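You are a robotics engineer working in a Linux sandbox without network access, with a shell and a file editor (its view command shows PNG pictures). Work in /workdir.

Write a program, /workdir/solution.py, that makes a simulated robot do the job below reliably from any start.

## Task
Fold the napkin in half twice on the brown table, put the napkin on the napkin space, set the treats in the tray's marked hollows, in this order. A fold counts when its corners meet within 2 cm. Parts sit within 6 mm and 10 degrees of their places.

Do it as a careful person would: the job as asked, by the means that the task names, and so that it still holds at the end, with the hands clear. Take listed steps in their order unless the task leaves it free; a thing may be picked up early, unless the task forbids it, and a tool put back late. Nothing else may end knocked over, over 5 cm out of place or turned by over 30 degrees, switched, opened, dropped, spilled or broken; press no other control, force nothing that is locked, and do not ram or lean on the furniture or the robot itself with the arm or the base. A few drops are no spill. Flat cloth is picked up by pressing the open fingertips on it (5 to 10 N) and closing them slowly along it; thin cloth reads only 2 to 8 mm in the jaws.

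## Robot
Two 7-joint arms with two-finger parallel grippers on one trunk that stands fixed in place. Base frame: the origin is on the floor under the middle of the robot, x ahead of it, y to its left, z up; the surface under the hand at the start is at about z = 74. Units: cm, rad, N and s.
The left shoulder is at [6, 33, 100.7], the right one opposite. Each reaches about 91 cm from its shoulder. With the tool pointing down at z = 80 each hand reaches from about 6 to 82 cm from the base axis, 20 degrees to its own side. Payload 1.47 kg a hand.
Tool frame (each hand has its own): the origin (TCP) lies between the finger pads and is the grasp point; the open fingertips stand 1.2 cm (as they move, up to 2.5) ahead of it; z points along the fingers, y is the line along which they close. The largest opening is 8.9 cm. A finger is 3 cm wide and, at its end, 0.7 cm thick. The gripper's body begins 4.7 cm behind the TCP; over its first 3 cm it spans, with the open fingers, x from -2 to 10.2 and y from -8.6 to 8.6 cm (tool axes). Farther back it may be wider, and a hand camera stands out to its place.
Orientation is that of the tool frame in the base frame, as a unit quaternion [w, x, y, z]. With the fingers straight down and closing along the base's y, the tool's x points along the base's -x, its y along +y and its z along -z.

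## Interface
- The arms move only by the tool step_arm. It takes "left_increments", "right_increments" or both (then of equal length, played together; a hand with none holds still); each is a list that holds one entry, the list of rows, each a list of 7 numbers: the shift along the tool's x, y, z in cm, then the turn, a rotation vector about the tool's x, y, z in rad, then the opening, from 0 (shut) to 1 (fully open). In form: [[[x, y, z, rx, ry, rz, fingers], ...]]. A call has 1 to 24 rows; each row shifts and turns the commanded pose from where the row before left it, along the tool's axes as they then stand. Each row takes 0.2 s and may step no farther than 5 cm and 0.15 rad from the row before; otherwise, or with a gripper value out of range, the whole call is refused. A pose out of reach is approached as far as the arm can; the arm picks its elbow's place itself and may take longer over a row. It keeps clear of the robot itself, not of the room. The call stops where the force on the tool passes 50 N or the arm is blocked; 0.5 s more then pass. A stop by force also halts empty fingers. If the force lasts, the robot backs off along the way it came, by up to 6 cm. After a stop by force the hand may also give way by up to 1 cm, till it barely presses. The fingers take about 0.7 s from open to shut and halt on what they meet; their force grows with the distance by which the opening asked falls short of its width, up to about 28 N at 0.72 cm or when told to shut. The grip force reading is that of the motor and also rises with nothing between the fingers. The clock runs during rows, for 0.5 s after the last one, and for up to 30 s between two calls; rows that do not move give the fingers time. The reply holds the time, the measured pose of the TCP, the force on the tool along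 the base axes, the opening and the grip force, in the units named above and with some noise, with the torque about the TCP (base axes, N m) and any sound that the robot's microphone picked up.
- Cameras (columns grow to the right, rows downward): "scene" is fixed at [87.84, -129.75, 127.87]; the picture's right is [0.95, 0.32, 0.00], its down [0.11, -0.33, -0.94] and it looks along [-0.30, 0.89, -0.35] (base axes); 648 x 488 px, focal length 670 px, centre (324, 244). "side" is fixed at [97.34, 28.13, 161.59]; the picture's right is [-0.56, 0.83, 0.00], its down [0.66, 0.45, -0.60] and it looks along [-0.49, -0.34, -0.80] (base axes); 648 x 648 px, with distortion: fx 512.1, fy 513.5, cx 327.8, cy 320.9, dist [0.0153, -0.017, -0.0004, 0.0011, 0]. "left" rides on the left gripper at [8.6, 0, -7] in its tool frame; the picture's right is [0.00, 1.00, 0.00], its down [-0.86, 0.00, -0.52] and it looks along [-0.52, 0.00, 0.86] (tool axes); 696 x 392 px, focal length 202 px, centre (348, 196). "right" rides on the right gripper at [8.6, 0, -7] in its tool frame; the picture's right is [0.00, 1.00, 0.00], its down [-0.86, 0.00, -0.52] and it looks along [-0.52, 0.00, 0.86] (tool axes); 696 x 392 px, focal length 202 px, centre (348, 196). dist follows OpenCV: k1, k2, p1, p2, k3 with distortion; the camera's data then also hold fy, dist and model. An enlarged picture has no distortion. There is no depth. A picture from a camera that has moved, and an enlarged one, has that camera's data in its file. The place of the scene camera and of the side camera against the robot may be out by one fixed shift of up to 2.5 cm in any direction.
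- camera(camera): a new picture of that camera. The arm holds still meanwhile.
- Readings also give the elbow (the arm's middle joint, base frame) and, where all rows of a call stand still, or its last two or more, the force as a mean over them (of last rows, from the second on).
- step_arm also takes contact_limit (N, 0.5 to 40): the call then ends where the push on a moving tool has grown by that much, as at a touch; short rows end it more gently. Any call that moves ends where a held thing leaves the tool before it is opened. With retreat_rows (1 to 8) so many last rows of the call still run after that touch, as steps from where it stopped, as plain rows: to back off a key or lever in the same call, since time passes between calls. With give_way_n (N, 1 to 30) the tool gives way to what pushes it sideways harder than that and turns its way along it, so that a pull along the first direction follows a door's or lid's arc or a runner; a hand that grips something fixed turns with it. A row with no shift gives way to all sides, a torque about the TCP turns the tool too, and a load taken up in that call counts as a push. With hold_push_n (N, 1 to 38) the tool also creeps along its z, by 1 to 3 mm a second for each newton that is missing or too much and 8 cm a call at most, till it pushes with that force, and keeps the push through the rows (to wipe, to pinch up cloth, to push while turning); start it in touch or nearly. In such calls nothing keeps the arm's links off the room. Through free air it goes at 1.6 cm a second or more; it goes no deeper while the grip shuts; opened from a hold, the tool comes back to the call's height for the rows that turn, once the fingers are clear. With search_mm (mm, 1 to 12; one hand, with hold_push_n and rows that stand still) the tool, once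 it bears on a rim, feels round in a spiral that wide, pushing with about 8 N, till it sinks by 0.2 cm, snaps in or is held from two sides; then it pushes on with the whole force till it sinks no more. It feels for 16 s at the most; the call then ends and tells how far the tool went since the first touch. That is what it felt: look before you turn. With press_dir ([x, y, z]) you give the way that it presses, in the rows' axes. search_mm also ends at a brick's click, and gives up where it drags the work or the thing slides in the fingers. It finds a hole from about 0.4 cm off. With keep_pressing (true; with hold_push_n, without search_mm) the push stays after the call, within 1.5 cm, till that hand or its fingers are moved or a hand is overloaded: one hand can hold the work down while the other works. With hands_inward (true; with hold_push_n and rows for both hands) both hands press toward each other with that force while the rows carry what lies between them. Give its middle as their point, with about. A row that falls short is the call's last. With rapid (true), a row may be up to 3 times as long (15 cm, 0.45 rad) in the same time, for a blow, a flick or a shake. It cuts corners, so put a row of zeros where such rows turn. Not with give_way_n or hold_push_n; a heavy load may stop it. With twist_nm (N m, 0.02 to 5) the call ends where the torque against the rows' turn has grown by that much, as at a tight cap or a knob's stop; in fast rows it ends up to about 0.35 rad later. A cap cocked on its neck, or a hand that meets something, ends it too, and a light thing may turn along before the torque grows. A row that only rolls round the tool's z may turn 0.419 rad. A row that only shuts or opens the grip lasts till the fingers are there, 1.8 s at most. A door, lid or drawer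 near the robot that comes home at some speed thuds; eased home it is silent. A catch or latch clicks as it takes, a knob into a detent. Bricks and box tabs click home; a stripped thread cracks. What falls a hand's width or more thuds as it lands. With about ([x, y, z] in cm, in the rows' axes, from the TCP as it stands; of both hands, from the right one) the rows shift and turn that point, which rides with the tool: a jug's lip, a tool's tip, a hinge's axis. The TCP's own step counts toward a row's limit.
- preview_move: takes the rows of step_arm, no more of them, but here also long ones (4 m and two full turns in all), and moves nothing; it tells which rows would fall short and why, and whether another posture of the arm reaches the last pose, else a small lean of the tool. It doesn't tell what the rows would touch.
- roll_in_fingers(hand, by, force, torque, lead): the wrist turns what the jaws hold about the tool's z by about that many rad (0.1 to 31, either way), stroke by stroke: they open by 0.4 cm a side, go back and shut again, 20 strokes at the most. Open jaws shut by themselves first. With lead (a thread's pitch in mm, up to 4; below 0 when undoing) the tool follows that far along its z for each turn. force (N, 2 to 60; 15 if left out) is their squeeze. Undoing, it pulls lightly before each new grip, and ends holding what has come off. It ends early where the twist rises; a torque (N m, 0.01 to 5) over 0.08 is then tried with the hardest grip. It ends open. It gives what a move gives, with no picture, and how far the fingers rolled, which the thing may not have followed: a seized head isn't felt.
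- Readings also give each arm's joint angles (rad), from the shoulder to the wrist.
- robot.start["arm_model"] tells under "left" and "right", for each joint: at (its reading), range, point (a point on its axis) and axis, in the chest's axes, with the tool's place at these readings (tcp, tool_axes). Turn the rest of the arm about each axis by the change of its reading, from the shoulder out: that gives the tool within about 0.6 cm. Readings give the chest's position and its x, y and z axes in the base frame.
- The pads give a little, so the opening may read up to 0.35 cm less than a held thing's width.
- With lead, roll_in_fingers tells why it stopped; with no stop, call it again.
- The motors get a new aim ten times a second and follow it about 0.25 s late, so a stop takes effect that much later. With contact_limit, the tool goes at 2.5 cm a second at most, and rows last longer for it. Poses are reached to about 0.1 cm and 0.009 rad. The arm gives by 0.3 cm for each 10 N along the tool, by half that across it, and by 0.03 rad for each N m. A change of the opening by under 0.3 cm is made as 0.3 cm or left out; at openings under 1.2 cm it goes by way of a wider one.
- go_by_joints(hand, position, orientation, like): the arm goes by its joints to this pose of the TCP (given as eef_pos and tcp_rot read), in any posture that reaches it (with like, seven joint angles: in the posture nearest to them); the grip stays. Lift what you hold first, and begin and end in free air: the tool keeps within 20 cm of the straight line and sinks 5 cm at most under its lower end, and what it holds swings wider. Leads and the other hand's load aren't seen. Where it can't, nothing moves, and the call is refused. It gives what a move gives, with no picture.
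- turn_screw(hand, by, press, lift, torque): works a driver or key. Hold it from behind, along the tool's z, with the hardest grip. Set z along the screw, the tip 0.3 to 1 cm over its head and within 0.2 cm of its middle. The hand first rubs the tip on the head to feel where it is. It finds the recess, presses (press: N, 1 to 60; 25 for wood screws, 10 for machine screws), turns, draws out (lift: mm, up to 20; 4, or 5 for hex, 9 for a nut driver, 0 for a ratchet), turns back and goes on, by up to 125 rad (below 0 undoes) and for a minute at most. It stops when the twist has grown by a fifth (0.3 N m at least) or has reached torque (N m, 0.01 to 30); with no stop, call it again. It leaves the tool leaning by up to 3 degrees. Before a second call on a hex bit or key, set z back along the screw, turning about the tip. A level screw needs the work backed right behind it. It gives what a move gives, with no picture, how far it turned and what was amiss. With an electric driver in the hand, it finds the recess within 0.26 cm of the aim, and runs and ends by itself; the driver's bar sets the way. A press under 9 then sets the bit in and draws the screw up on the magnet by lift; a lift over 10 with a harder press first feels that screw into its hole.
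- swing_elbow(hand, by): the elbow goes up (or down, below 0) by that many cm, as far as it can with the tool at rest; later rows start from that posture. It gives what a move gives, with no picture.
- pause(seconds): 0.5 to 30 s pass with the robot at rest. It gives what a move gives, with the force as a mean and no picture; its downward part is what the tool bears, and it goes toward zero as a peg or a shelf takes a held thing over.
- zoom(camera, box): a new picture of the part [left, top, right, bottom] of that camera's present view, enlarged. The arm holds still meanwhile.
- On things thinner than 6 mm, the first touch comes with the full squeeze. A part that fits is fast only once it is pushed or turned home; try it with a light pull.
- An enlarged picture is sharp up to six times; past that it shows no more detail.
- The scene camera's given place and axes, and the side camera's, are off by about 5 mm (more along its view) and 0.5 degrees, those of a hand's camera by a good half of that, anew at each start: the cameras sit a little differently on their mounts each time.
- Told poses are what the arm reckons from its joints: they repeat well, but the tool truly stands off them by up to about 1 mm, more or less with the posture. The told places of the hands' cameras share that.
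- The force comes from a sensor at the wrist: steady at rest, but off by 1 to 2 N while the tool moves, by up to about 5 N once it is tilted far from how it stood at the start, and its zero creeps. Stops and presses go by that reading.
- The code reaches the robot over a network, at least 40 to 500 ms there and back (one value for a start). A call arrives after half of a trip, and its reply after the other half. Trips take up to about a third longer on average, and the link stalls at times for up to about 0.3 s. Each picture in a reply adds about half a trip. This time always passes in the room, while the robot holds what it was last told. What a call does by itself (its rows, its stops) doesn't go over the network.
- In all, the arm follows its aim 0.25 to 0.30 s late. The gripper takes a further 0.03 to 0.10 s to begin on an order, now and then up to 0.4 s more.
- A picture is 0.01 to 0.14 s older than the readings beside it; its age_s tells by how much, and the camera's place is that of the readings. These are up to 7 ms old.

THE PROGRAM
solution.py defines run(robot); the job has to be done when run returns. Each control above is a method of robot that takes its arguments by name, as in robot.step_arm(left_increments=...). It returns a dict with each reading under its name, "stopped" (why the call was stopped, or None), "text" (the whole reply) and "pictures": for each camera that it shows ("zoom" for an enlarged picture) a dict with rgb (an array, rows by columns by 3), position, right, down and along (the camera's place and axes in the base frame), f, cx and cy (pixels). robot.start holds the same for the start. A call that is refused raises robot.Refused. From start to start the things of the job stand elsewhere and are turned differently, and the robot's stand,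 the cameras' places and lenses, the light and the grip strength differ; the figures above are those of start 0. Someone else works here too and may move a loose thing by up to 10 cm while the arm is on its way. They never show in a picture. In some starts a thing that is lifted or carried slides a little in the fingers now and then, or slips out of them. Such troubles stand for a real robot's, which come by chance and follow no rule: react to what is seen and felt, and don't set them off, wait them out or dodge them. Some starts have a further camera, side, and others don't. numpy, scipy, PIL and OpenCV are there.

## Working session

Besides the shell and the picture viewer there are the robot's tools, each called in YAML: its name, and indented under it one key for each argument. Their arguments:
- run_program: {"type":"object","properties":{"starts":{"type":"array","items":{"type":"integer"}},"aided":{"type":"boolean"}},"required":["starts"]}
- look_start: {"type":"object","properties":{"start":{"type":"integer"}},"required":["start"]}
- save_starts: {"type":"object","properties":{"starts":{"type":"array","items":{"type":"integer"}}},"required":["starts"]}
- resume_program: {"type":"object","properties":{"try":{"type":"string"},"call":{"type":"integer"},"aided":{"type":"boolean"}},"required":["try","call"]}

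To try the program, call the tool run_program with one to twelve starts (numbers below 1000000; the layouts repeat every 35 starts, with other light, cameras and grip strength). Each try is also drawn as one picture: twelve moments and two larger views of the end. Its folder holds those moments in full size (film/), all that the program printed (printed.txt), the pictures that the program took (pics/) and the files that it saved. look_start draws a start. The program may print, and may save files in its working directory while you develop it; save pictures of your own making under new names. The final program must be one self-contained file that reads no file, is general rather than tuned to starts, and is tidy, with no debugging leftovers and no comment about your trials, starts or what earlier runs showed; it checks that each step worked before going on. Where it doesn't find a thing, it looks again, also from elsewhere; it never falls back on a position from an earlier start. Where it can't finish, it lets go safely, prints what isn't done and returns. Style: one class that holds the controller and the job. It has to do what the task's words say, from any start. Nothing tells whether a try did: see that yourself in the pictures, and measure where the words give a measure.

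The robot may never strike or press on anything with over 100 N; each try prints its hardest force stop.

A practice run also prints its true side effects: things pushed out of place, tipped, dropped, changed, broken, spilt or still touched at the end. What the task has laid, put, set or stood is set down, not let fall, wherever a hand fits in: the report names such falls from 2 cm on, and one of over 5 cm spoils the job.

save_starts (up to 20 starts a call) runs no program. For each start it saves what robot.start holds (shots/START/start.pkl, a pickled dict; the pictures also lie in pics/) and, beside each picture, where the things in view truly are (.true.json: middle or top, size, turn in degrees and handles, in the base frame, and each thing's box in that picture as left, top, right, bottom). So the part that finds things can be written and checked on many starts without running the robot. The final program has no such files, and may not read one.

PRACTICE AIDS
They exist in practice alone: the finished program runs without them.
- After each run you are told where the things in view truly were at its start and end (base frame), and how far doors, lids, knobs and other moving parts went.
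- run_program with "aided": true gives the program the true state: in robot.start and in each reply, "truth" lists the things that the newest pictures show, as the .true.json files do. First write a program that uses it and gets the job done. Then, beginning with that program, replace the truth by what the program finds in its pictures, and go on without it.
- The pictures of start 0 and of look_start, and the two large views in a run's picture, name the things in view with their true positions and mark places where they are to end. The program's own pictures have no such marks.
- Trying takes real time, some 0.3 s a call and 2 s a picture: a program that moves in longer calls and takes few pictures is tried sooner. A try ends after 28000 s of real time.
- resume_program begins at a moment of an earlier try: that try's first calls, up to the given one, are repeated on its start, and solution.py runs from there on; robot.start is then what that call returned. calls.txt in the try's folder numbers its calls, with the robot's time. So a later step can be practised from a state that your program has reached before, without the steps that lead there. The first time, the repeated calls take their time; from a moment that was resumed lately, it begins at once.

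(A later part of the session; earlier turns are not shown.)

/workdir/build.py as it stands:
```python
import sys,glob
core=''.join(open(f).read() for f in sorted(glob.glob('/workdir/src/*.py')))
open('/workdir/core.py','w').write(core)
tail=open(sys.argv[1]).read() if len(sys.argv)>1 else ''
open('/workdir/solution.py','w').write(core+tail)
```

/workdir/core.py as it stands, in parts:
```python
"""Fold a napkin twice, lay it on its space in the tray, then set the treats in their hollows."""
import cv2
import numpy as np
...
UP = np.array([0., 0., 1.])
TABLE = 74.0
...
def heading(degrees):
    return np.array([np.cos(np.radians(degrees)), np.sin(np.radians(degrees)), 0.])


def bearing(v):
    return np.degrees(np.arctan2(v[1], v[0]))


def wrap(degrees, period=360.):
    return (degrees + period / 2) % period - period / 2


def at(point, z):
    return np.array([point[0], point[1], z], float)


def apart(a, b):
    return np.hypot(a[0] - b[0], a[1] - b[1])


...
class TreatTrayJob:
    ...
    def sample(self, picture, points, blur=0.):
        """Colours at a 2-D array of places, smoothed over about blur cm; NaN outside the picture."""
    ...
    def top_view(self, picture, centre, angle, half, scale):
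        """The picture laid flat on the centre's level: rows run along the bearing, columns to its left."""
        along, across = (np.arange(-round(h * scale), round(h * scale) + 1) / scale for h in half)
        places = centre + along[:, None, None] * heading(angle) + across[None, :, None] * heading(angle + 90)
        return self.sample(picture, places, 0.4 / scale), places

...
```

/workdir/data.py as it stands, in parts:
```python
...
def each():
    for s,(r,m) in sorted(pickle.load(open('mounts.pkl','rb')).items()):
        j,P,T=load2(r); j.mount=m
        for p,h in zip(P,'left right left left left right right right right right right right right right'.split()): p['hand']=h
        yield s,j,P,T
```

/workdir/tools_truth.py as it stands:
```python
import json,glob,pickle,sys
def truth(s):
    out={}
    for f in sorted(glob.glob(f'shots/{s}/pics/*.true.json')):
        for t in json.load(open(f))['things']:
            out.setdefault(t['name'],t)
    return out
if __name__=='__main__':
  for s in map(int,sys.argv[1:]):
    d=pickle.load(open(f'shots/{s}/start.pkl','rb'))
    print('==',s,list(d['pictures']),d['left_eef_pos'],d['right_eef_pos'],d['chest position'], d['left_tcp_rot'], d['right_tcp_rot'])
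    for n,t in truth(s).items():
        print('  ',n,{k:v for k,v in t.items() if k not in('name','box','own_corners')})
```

View /workdir/v/m.png

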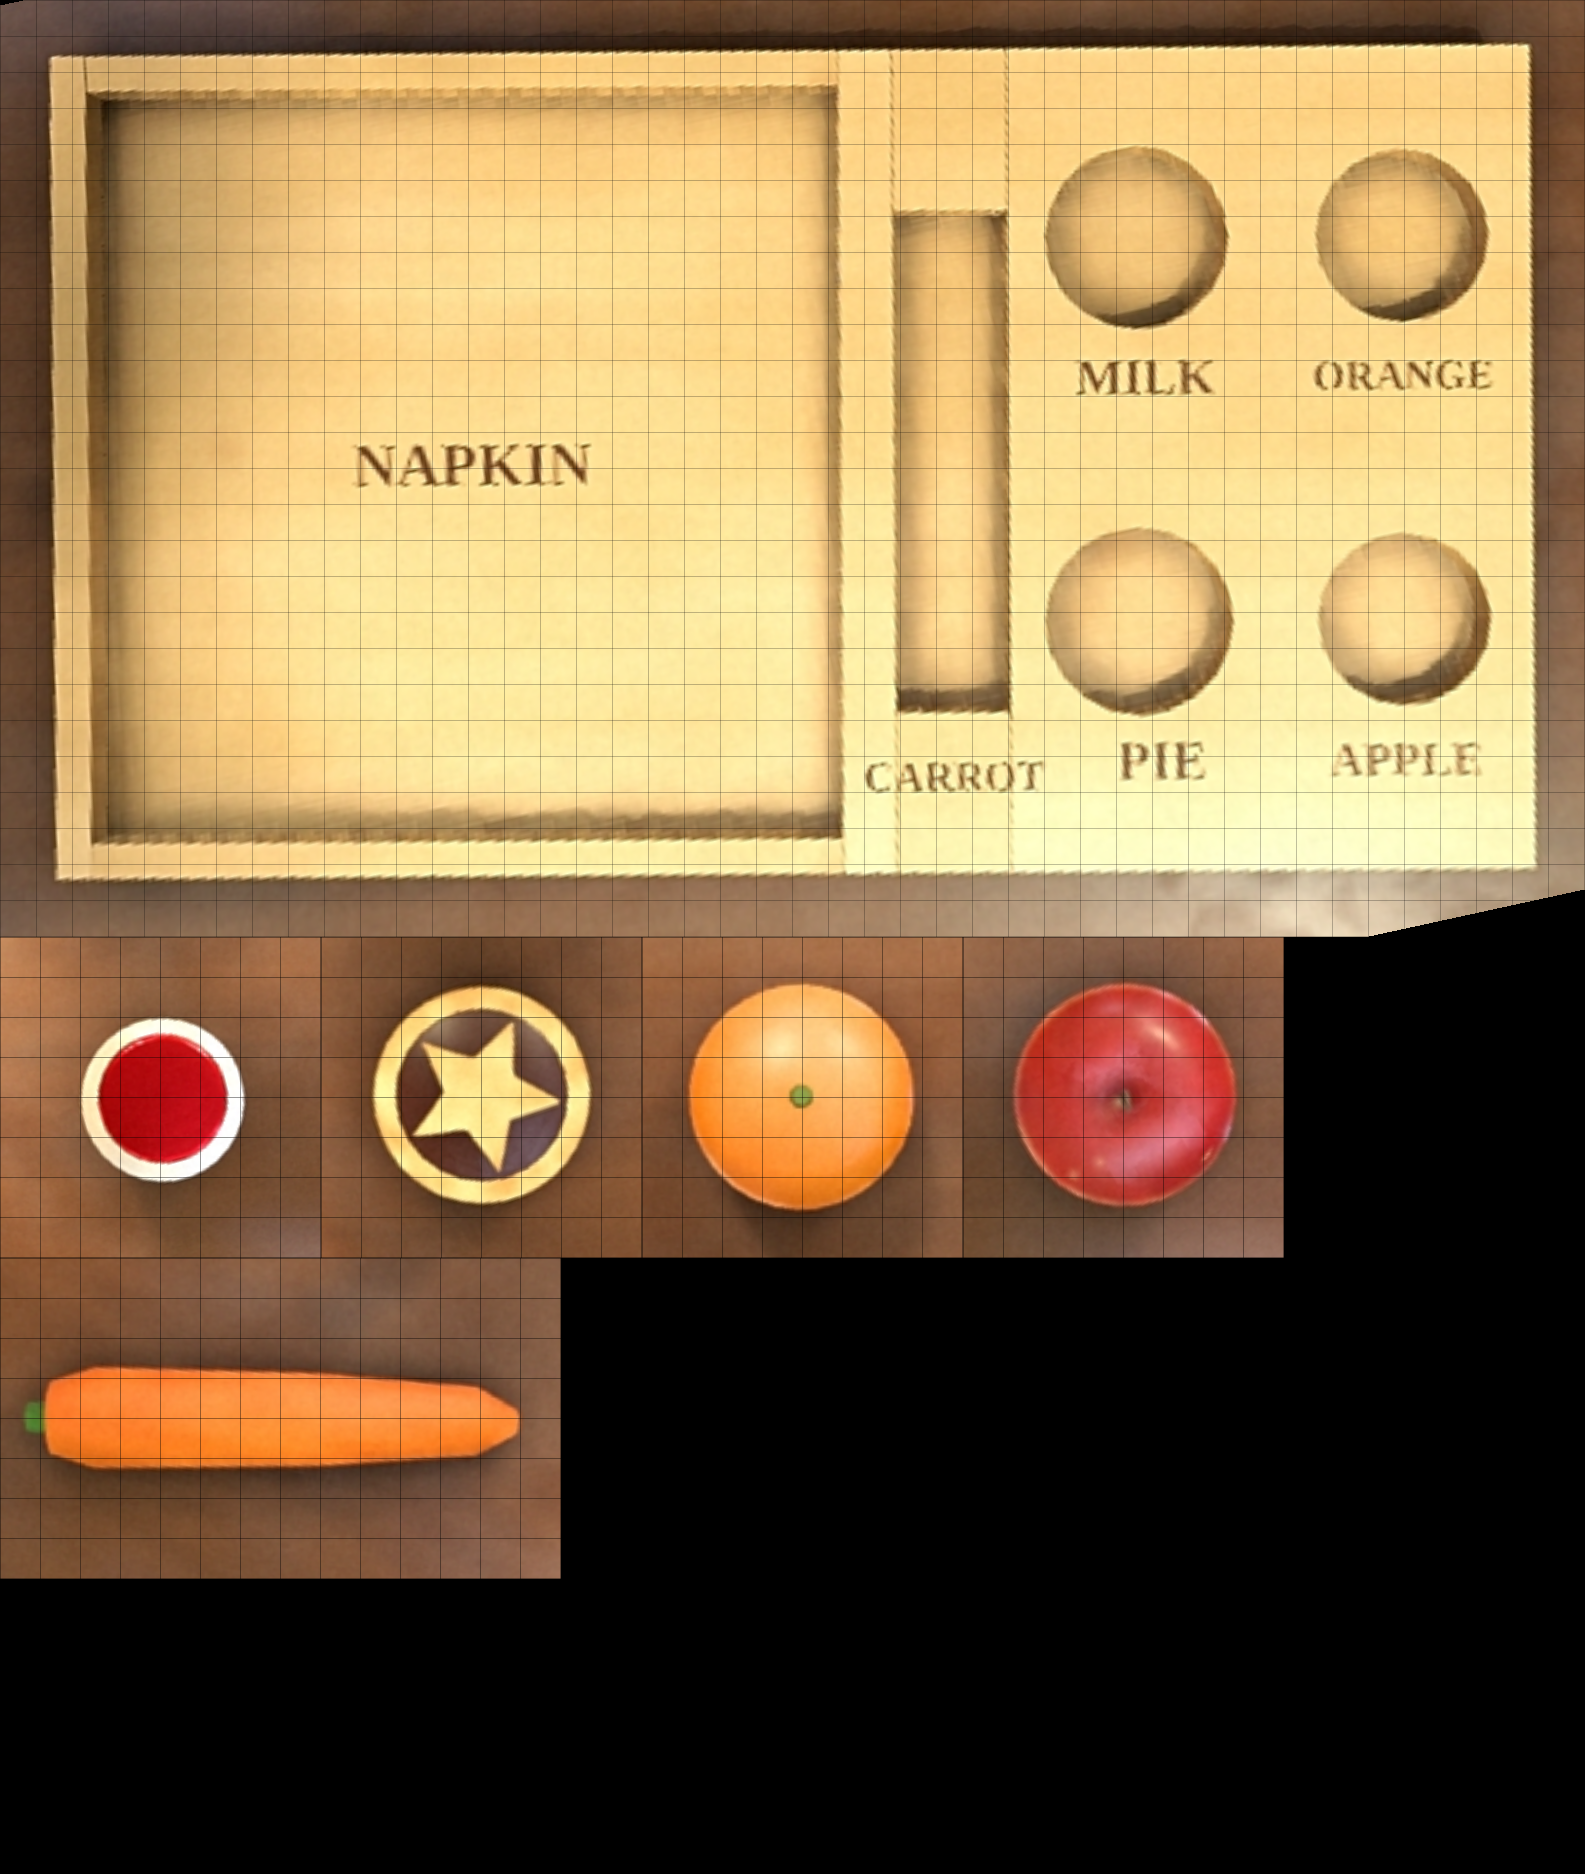

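```bash
cd /workdir && cat >> src/a_head.py <<'E'

def brightness(rgb):
    return np.log(rgb[..., 1] + rgb[..., 2] + 40)


def warmth(rgb):
    return np.log(np.maximum(rgb[..., 0] - rgb[..., 2], 0) + 40)


def ring(radius, sign=1, centre=(0, 0)):
    """Outline rows (x, y, nx, ny); the normals point inward for sign 1."""
    out = np.array([heading(a)[:2] for a in np.arange(0, 360, 10)])
    return np.c_[centre + radius * out, -sign * out]


def polygon(corners, sign=1):
    """Outline rows of a counter-clockwise polygon."""
    rows = []
    for a, b in zip(np.array(corners, float), np.roll(corners, -1, axis=0)):
        length = np.linalg.norm(b - a)
        normal = sign * np.array([a[1] - b[1], b[0] - a[0]]) / length
        count = int(np.ceil(length / 0.6))
        rows += [np.r_[a + (b - a) * (n + 0.5) / count, normal] for n in range(count)]
    return np.array(rows)


def rectangle(length, width, sign=1, centre=(0, 0)):
    return polygon(np.array([(-1, -1), (1, -1), (1, 1), (-1, 1)]) * [length / 2, width / 2] + centre, sign)


def placed(local, centre, angle):
    """Points given along and to the left of a bearing, in the base frame."""
    local = np.asarray(local, float)
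    return centre + local[..., :1] * heading(angle) + local[..., 1:2] * heading(angle + 90)


# level: height of the outline seen from above; hollow: its place on the tray; tint: green's share between blue and red
Treat = namedtuple('Treat', 'outline level feature tint width height grip hollow')
CARROT_SIDE = [(-5.8, 0.9), (-4.6, 1.26), (1.2, 1.15), (4.95, 0.85), (5.9, 0.28)]
CARROT = polygon([(x, -y) for x, y in CARROT_SIDE] + CARROT_SIDE[::-1])
TREATS = {
    'carrot': Treat(CARROT, 1.1, warmth, (0.2, 0.7), 2.3, 2.5, 0.2, (4.43, 0.)),
    'pie': Treat(np.r_[ring(2.72), ring(2.13, -1)], 2.7, brightness, (-9, 9), 5.5, 2.9, 1.25, (9.62, -4.5)),
    'apple': Treat(ring(2.77), 2.6, redness, (-0.6, 0.18), 5.5, 4.8, 1.3, (17.03, -4.5)),
    'orange': Treat(ring(2.8), 2.2, warmth, (0.2, 0.8), 5.6, 4.4, 1.25, (17.03, 6.2)),
    'milk': Treat(ring(1.62), 10.2, redness, (-0.6, 0.18), 4.8, 10.4, 4.0, (9.62, 6.2)),
}
TRAY_TOP, TRAY_FLOOR, TRAY_SIZE, NAPKIN_SPACE = TABLE + 1.8, TABLE + 0.8, (41.3, 23.0), (-9.15, 0.)
TRAY = np.concatenate([rectangle(*TRAY_SIZE), rectangle(20.85, 20.85, -1, NAPKIN_SPACE),
                       rectangle(3.2, 14, -1, TREATS['carrot'].hollow)]
                      + [ring(radius, -1, TREATS[name].hollow)
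                         for name, radius in (('pie', 2.6), ('apple', 2.4), ('orange', 2.4), ('milk', 2.55))])

E
sed -i 's/^import cv2$/from collections import namedtuple\n\nimport cv2/' src/a_head.py
cat > src/e_thing_vision.py <<'E'
    # -------------------------------------------- seeing the tray and treats

    def candidates(self, picture, outline, feature, near, radius, angles):
        """Likely (score, centre, bearing) of an outline within a radius of a place, the best first."""
        scale = 3
        reach = int(np.ceil(np.linalg.norm(outline[:, :2], axis=1).max() * scale)) + 1
        view, places = self.top_view(picture, near, 0, (radius + reach / scale,) * 2, scale)
        slope = np.stack([ndimage.gaussian_filter(feature(view), 0.9, order=o, truncate=3) for o in ((1, 0), (0, 1))], -1)
        slope = np.nan_to_num(slope / np.sqrt((slope ** 2).sum(-1, keepdims=True) + (0.15 / scale) ** 2))
        scores = []
        for angle in angles:
            kernel = np.zeros((2 * reach + 1, 2 * reach + 1, 2), np.float32)
            cells = np.round(placed(outline, 0, angle)[:, :2] * scale).astype(int) + reach
            np.add.at(kernel, tuple(cells.T), placed(outline[:, 2:], 0, angle)[:, :2] / len(outline))
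            scores.append(cv2.matchTemplate(slope.astype(np.float32), kernel, cv2.TM_CCORR))
        best, turned = np.max(scores, axis=0), np.argmax(scores, axis=0)
        peaks = np.argwhere((best == ndimage.maximum_filter(best, 2 * scale + 1)) & (best > 0.25))
        found = [(best[r, c], places[r + reach, c + reach], angles[turned[r, c]]) for r, c in peaks]
        return sorted(found, key=lambda one: -one[0])[:40]

    def snap(self, picture, outline, feature, centre, angle):
        """Fit an outline to the edges near it; gives the share of it that is seen, the centre and the bearing."""
        leverage = outline[:, 0] * outline[:, 3] - outline[:, 1] * outline[:, 2]
        for span in (0.7, 0.4, 0.3):
            offsets = np.arange(-span, span + 0.01, 0.025)
            normals = placed(outline[:, 2:], 0, angle)
            lines = placed(outline, centre, angle)[:, None] + offsets[:, None] * normals[:, None]
            rise = np.gradient(feature(self.sample(picture, lines, 0.06)), 0.025, axis=1)
            rise = ndimage.gaussian_filter1d(np.nan_to_num(rise), 2, axis=1)
            gaps, strength = offsets[rise.argmax(1)], np.clip(rise.max(1) / 0.6, 0, 1) ** 2
            effect = np.c_[normals[:, :2], leverage, np.ones(len(outline))]
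            change, weight = np.zeros(4), strength
            for tolerance in (0.4, 0.2, 0.1, 0.07, 0.07):
                change = np.linalg.solve(effect.T * weight @ effect + 0.05 * np.eye(4), effect.T * weight @ gaps)
                weight = strength / (1 + ((gaps - effect @ change) / tolerance) ** 2)
            centre, angle = centre + at(change, 0), angle + np.degrees(change[2])
        seen = (np.abs(gaps - effect @ change) < 0.15) & (strength > 0.15)
        return seen.mean() * (abs(change[3]) < 0.2), centre, angle

    def find_tray(self, picture, near, radius):
        found = self.candidates(picture, TRAY, brightness, at(near, TRAY_TOP), radius, np.arange(0, 360, 2.))
        fits = [self.snap(picture, TRAY, brightness, centre, angle + flip)
                for _, centre, angle in found[:2] for flip in (0, 180)]
        share, centre, angle = max(fits, key=lambda fit: fit[0], default=(0, None, None))
        self.dbg = [round(f[0],2) for f in fits]
        return (centre, angle) if share > 0.45 else None

    def looks_like(self, picture, name, centre, angle):
        """Whether the colours inside a found outline are those of the treat."""
        treat = TREATS[name]
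        inside = placed(0.75 * treat.outline[None, :, :2], centre, angle)
        red, green, blue = np.median(np.nan_to_num(self.sample(picture, inside)[0]), axis=0)
        self.dbg = [red,green,blue]
        if name == 'milk':
            body = self.sample(picture, placed(ring(2.2)[None], centre - 5.2 * UP, 0))[0]
            white = (body[:, 2] > 0.6 * body[:, 0]) & (body[:, 1] > 0.75 * body[:, 0]) & (body[:, 1] > 80)
            self.dbg.append(white.mean())
            if white.mean() < 0.4:
                return False
        return name == 'pie' or (red > 1.6 * blue and treat.tint[0] < (green - blue) / (red - blue) < treat.tint[1])

    def find_treat(self, picture, name, near, radius, floor=TABLE):
        """Places (score, centre, bearing) where the treat may stand, the best first."""
        treat = TREATS[name]
        angles = np.arange(0, 360, 6.) if name == 'carrot' else [0.]
        found = self.candidates(picture, treat.outline, treat.feature, at(near, floor + treat.level), radius, angles)
        return [one for one in found if one[0] > 0.4 and self.looks_like(picture, name, *one[1:])]

E
python build.py exp/collect.py; cat > t4.py <<'E'
from data import *
from core import *
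import time
np.set_printoptions(precision=2,suppress=True,linewidth=170)
N=dict(milk='small milk bottle',pie='mince pie',orange='small orange',apple='small apple',carrot='carrot')
for s,j,P,T in each():
    t=T['wooden treat tray']; t0=time.time(); line=''
    for p,near,rad in((P[1],[45,-25,0],30),(P[8],t['centre'],6)):
        r=j.find_tray(p,near,rad); line+=' %s %s %.1f'%(np.array(j.dbg),(r[0]-t['centre'])[:2],wrap(r[1]-t['yaw'])) if r else ' NONE %s'%j.dbg
    print(s,line,'%.1f'%(time.time()-t0)); line=''
    for n in N:
        c=np.array(T[N[n]]['centre']); f=j.find_treat(P[1],n,[62,-25,0],45)
        good=[x for x in f if apart(x[1],c)<1.5]; bad=[x for x in f if apart(x[1],c)>=1.5]
        line+='  %s %s/%s'%(n,'%.2f(%.1f)'%(good[0][0],apart(good[0][1],c)) if good else '---','%.2f'%bad[0][0] if bad else '-')
    print('    ',line)
E
python t4.py
```

```text
0  [0.98 0.41 0.46 0.26] [0.02 0.1 ] 0.1 [0.95 0.41 0.4  0.29] [0.02 0.1 ] 0.1 2.1
       milk 0.96(0.3)/0.81  pie 0.85(0.1)/-  orange 0.98(0.2)/0.93  apple 0.83(0.4)/0.90  carrot 0.97(0.3)/0.63
1  [0.98 0.39 0.42 0.  ] [0.19 0.04] 0.4 [0.99 0.42 0.43 0.21] [ 0.18 -0.02] 0.5 2.6
       milk 0.97(0.2)/0.83  pie 0.91(0.3)/0.41  orange 0.98(0.2)/0.80  apple 0.59(0.6)/0.90  carrot 0.98(0.0)/0.66
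2  [0.85 0.33 0.42 0.22] [0.38 0.04] -0.1 [0.86 0.36 0.44 0.22] [0.28 0.16] -0.2 2.6
       milk 0.94(0.1)/0.82  pie 0.89(0.2)/-  orange 0.98(0.4)/0.95  apple 0.83(0.3)/0.85  carrot 0.97(0.4)/0.67
3  [0.88 0.37 0.35 0.23] [ 0.16 -0.1 ] -0.1 [0.96 0.41 0.42 0.28] [ 0.04 -0.16] -0.1 2.6
       milk 0.96(0.3)/0.83  pie 0.95(0.3)/0.41  orange 0.95(0.3)/0.93  apple 0.70(0.3)/0.85  carrot 0.97(0.1)/0.73
4  [0.95 0.37 0.37 0.25] [0.1  0.02] 0.3 [0.98 0.41 0.44 0.35] [0.03 0.01] 0.3 2.5
       milk 0.96(0.3)/0.81  pie 0.96(0.3)/0.51  orange 0.96(0.2)/0.94  apple 0.89(0.0)/0.89  carrot 0.98(0.5)/0.75
5  [0.98 0.41 0.47 0.31] [-0.18  0.14] 0.4 [0.99 0.41 0.46 0.33] [-0.17  0.16] 0.4 2.5
       milk 0.96(0.4)/-  pie 0.51(0.6)/-  orange 0.99(0.4)/0.57  apple 0.86(0.3)/0.90  carrot 0.97(0.5)/0.68
6  [0.96 0.38 0.38 0.  ] [ 0.07 -0.03] -0.3 [0.97 0.41 0.44 0.22] [ 0.05 -0.07] -0.3 2.5
       milk 0.97(0.2)/0.84  pie 0.92(0.4)/-  orange 0.98(0.1)/0.57  apple 0.86(0.1)/0.88  carrot 0.96(0.3)/0.58
7  [0.98 0.42 0.38 0.31] [ 0.11 -0.08] -0.4 [0.94 0.41 0.42 0.34] [ 0.06 -0.1 ] -0.4 2.0
       milk 0.96(0.1)/0.85  pie 0.96(0.1)/-  orange 0.98(0.1)/0.89  apple 0.85(0.3)/0.89  carrot 0.98(0.0)/0.70
8  [0.92 0.39 0.37 0.  ] [ 0.06 -0.04] 0.2 [0.92 0.36 0.37 0.3 ] [ 0.02 -0.03] 0.2 1.9
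       milk 0.98(0.1)/0.78  pie 0.95(0.0)/-  orange 0.96(0.2)/0.96  apple 0.79(0.2)/0.50  carrot 0.97(0.2)/0.76
10  [0.98 0.41 0.39 0.24] [ 0.2  -0.05] 0.1 [0.96 0.42 0.41 0.28] [ 0.17 -0.08] 0.1 2.0
       milk 0.96(0.1)/0.85  pie 0.92(0.3)/0.51  orange 0.98(0.3)/0.73  apple 0.83(0.3)/0.88  carrot 0.94(0.1)/0.74
11  [0.99 0.41 0.42 0.24] [0.04 0.07] -0.3 [0.98 0.41 0.44 0.21] [0.03 0.05] -0.3 1.8
       milk 0.54(0.7)/-  pie 0.88(0.3)/-  orange 0.98(0.1)/0.86  apple 0.86(0.2)/0.85  carrot 0.96(0.2)/0.73
12  [0.94 0.41 0.36 0.  ] [0.1  0.03] 0.0 [0.88 0.34 0.41 0.26] [0.07 0.04] 0.1 1.8
       milk 0.67(0.4)/0.63  pie 0.96(0.0)/-  orange 0.98(0.1)/0.96  apple 0.90(0.2)/0.47  carrot 0.96(0.2)/0.67
```

```bash
cd /workdir && cat > t5.py <<'E'
from data import *
from core import *
from collections import defaultdict
np.set_printoptions(precision=2,suppress=True,linewidth=200)
N=dict(milk='small milk bottle',pie='mince pie',orange='small orange',apple='small apple',carrot='carrot')
S=defaultdict(list)
for s,j,P,T in each():
  for p in (P[1],P[8]):
    for n in N:
        f=j.find_treat(p,n,[62,-25,0],45); tr=TREATS[n]
        for sc,c,a in f:
            d={k:apart(c,T[N[k]]['centre']) for k in N}; k=min(d,key=d.get)
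            what=k+('' if d[k]<1.2 else '~') if d[k]<9 else 'other'
            if apart(c,T['napkin']['centre'])<19: what='napkin'
            elif apart(c,T['wooden treat tray']['centre'])<21 and d[k]>5: what='tray'
            j.looks_like(p,n,c,a); r,g,b=j.dbg[:3]
            S[n,what].append([sc,j.snap(p,tr.outline,tr.feature,c,a)[0],(g-b)/(r-b),b/r,r]+j.dbg[3:])
for k in sorted(S):
    a=np.array(S[k]); print(k,len(a),'min',a.min(0),'max',a.max(0))
E
python t5.py
```

```text
('apple', 'apple') 14 min [  0.48   0.     0.01   0.15 128.78] max [  0.9    0.94   0.1    0.31 196.1 ]
('apple', 'milk~') 1 min [  0.43   0.    -0.01   0.18 106.8 ] max [  0.43   0.    -0.01   0.18 106.8 ]
('apple', 'napkin') 156 min [  0.41   0.    -0.05   0.15 122.73] max [  0.9    0.69   0.17   0.44 253.69]
('apple', 'other') 11 min [ 0.44  0.    0.11  0.25 92.79] max [  0.5    0.39   0.18   0.59 196.05]
('apple', 'pie~') 1 min [  0.51   0.     0.11   0.3  132.12] max [  0.51   0.     0.11   0.3  132.12]
('carrot', 'carrot') 12 min [  0.94   0.83   0.35   0.13 160.97] max [  0.98   1.     0.41   0.22 251.64]
('carrot', 'carrot~') 5 min [  0.46   0.     0.24   0.21 104.71] max [  0.74   0.67   0.41   0.49 203.17]
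('carrot', 'milk~') 7 min [  0.41   0.     0.3    0.47 103.74] max [  0.55   0.31   0.66   0.62 209.04]
('carrot', 'napkin') 4 min [  0.43   0.17   0.24   0.34 118.07] max [  0.63   0.75   0.34   0.43 202.26]
('carrot', 'orange~') 2 min [  0.42   0.     0.41   0.41 122.35] max [  0.43   0.     0.42   0.42 122.42]
('carrot', 'other') 152 min [ 0.4   0.    0.23  0.19 99.76] max [  0.76   0.65   0.65   0.62 253.65]
('carrot', 'pie~') 8 min [  0.4    0.     0.4    0.32 106.36] max [  0.58   0.42   0.57   0.53 201.05]
('carrot', 'tray') 312 min [ 0.4   0.    0.37  0.3  99.19] max [  0.82   0.65   0.7    0.62 254.99]
('milk', 'apple~') 1 min [  0.59   0.36   0.1    0.17 140.45   0.58] max [  0.59   0.36   0.1    0.17 140.45   0.58]
('milk', 'carrot~') 2 min [  0.69   0.    -0.04   0.17 160.31   0.44] max [  0.85   0.     0.09   0.24 201.56   0.61]
('milk', 'milk') 12 min [ 0.54  0.69 -0.14  0.02 72.19  0.67] max [  0.98   1.    -0.     0.23 253.85   0.92]
('milk', 'napkin') 24 min [  0.42   0.    -0.05   0.17 188.51   0.42] max [  0.85   0.47   0.17   0.45 254.03   0.58]
('milk', 'other') 8 min [  0.78   0.    -0.04   0.22 201.93   0.42] max [  0.83   0.    -0.     0.4  254.85   0.5 ]
('milk', 'pie~') 1 min [  0.84   0.    -0.01   0.21 210.25   0.44] max [  0.84   0.    -0.01   0.21 210.25   0.44]
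('orange', 'apple~') 2 min [  0.41   0.08   0.3    0.46 115.33] max [  0.45   0.33   0.32   0.48 120.82]
('orange', 'carrot~') 7 min [  0.41   0.14   0.23   0.24 133.38] max [  0.49   0.33   0.52   0.62 172.59]
('orange', 'milk~') 5 min [ 0.4   0.    0.2   0.33 88.94] max [  0.55   0.31   0.38   0.46 193.81]
('orange', 'napkin') 24 min [  0.45   0.     0.2    0.23 106.45] max [  0.63   0.39   0.35   0.46 233.25]
('orange', 'orange') 14 min [  0.44   0.     0.42   0.07 189.64] max [  0.99   1.     0.57   0.32 254.51]
('orange', 'other') 71 min [ 0.4   0.    0.2   0.21 93.69] max [  0.59   0.44   0.75   0.59 253.78]
('orange', 'pie') 15 min [ 0.42  0.5   0.46  0.32 97.67] max [  0.96   1.     0.64   0.6  182.74]
('orange', 'tray') 120 min [  0.4    0.     0.38   0.28 135.49] max [  0.97   1.     0.78   0.62 254.46]
('pie', 'milk~') 3 min [  0.41   0.    -0.02   0.2  142.83] max [  0.51   0.     0.1    0.45 202.53]
('pie', 'napkin') 2 min [ 0.41  0.32  0.25  0.38 82.96] max [  0.46   0.46   0.33   0.51 120.55]
('pie', 'pie') 14 min [ 0.51  0.61  0.24  0.29 56.31] max [  0.96   1.     0.56   0.62 131.81]
```

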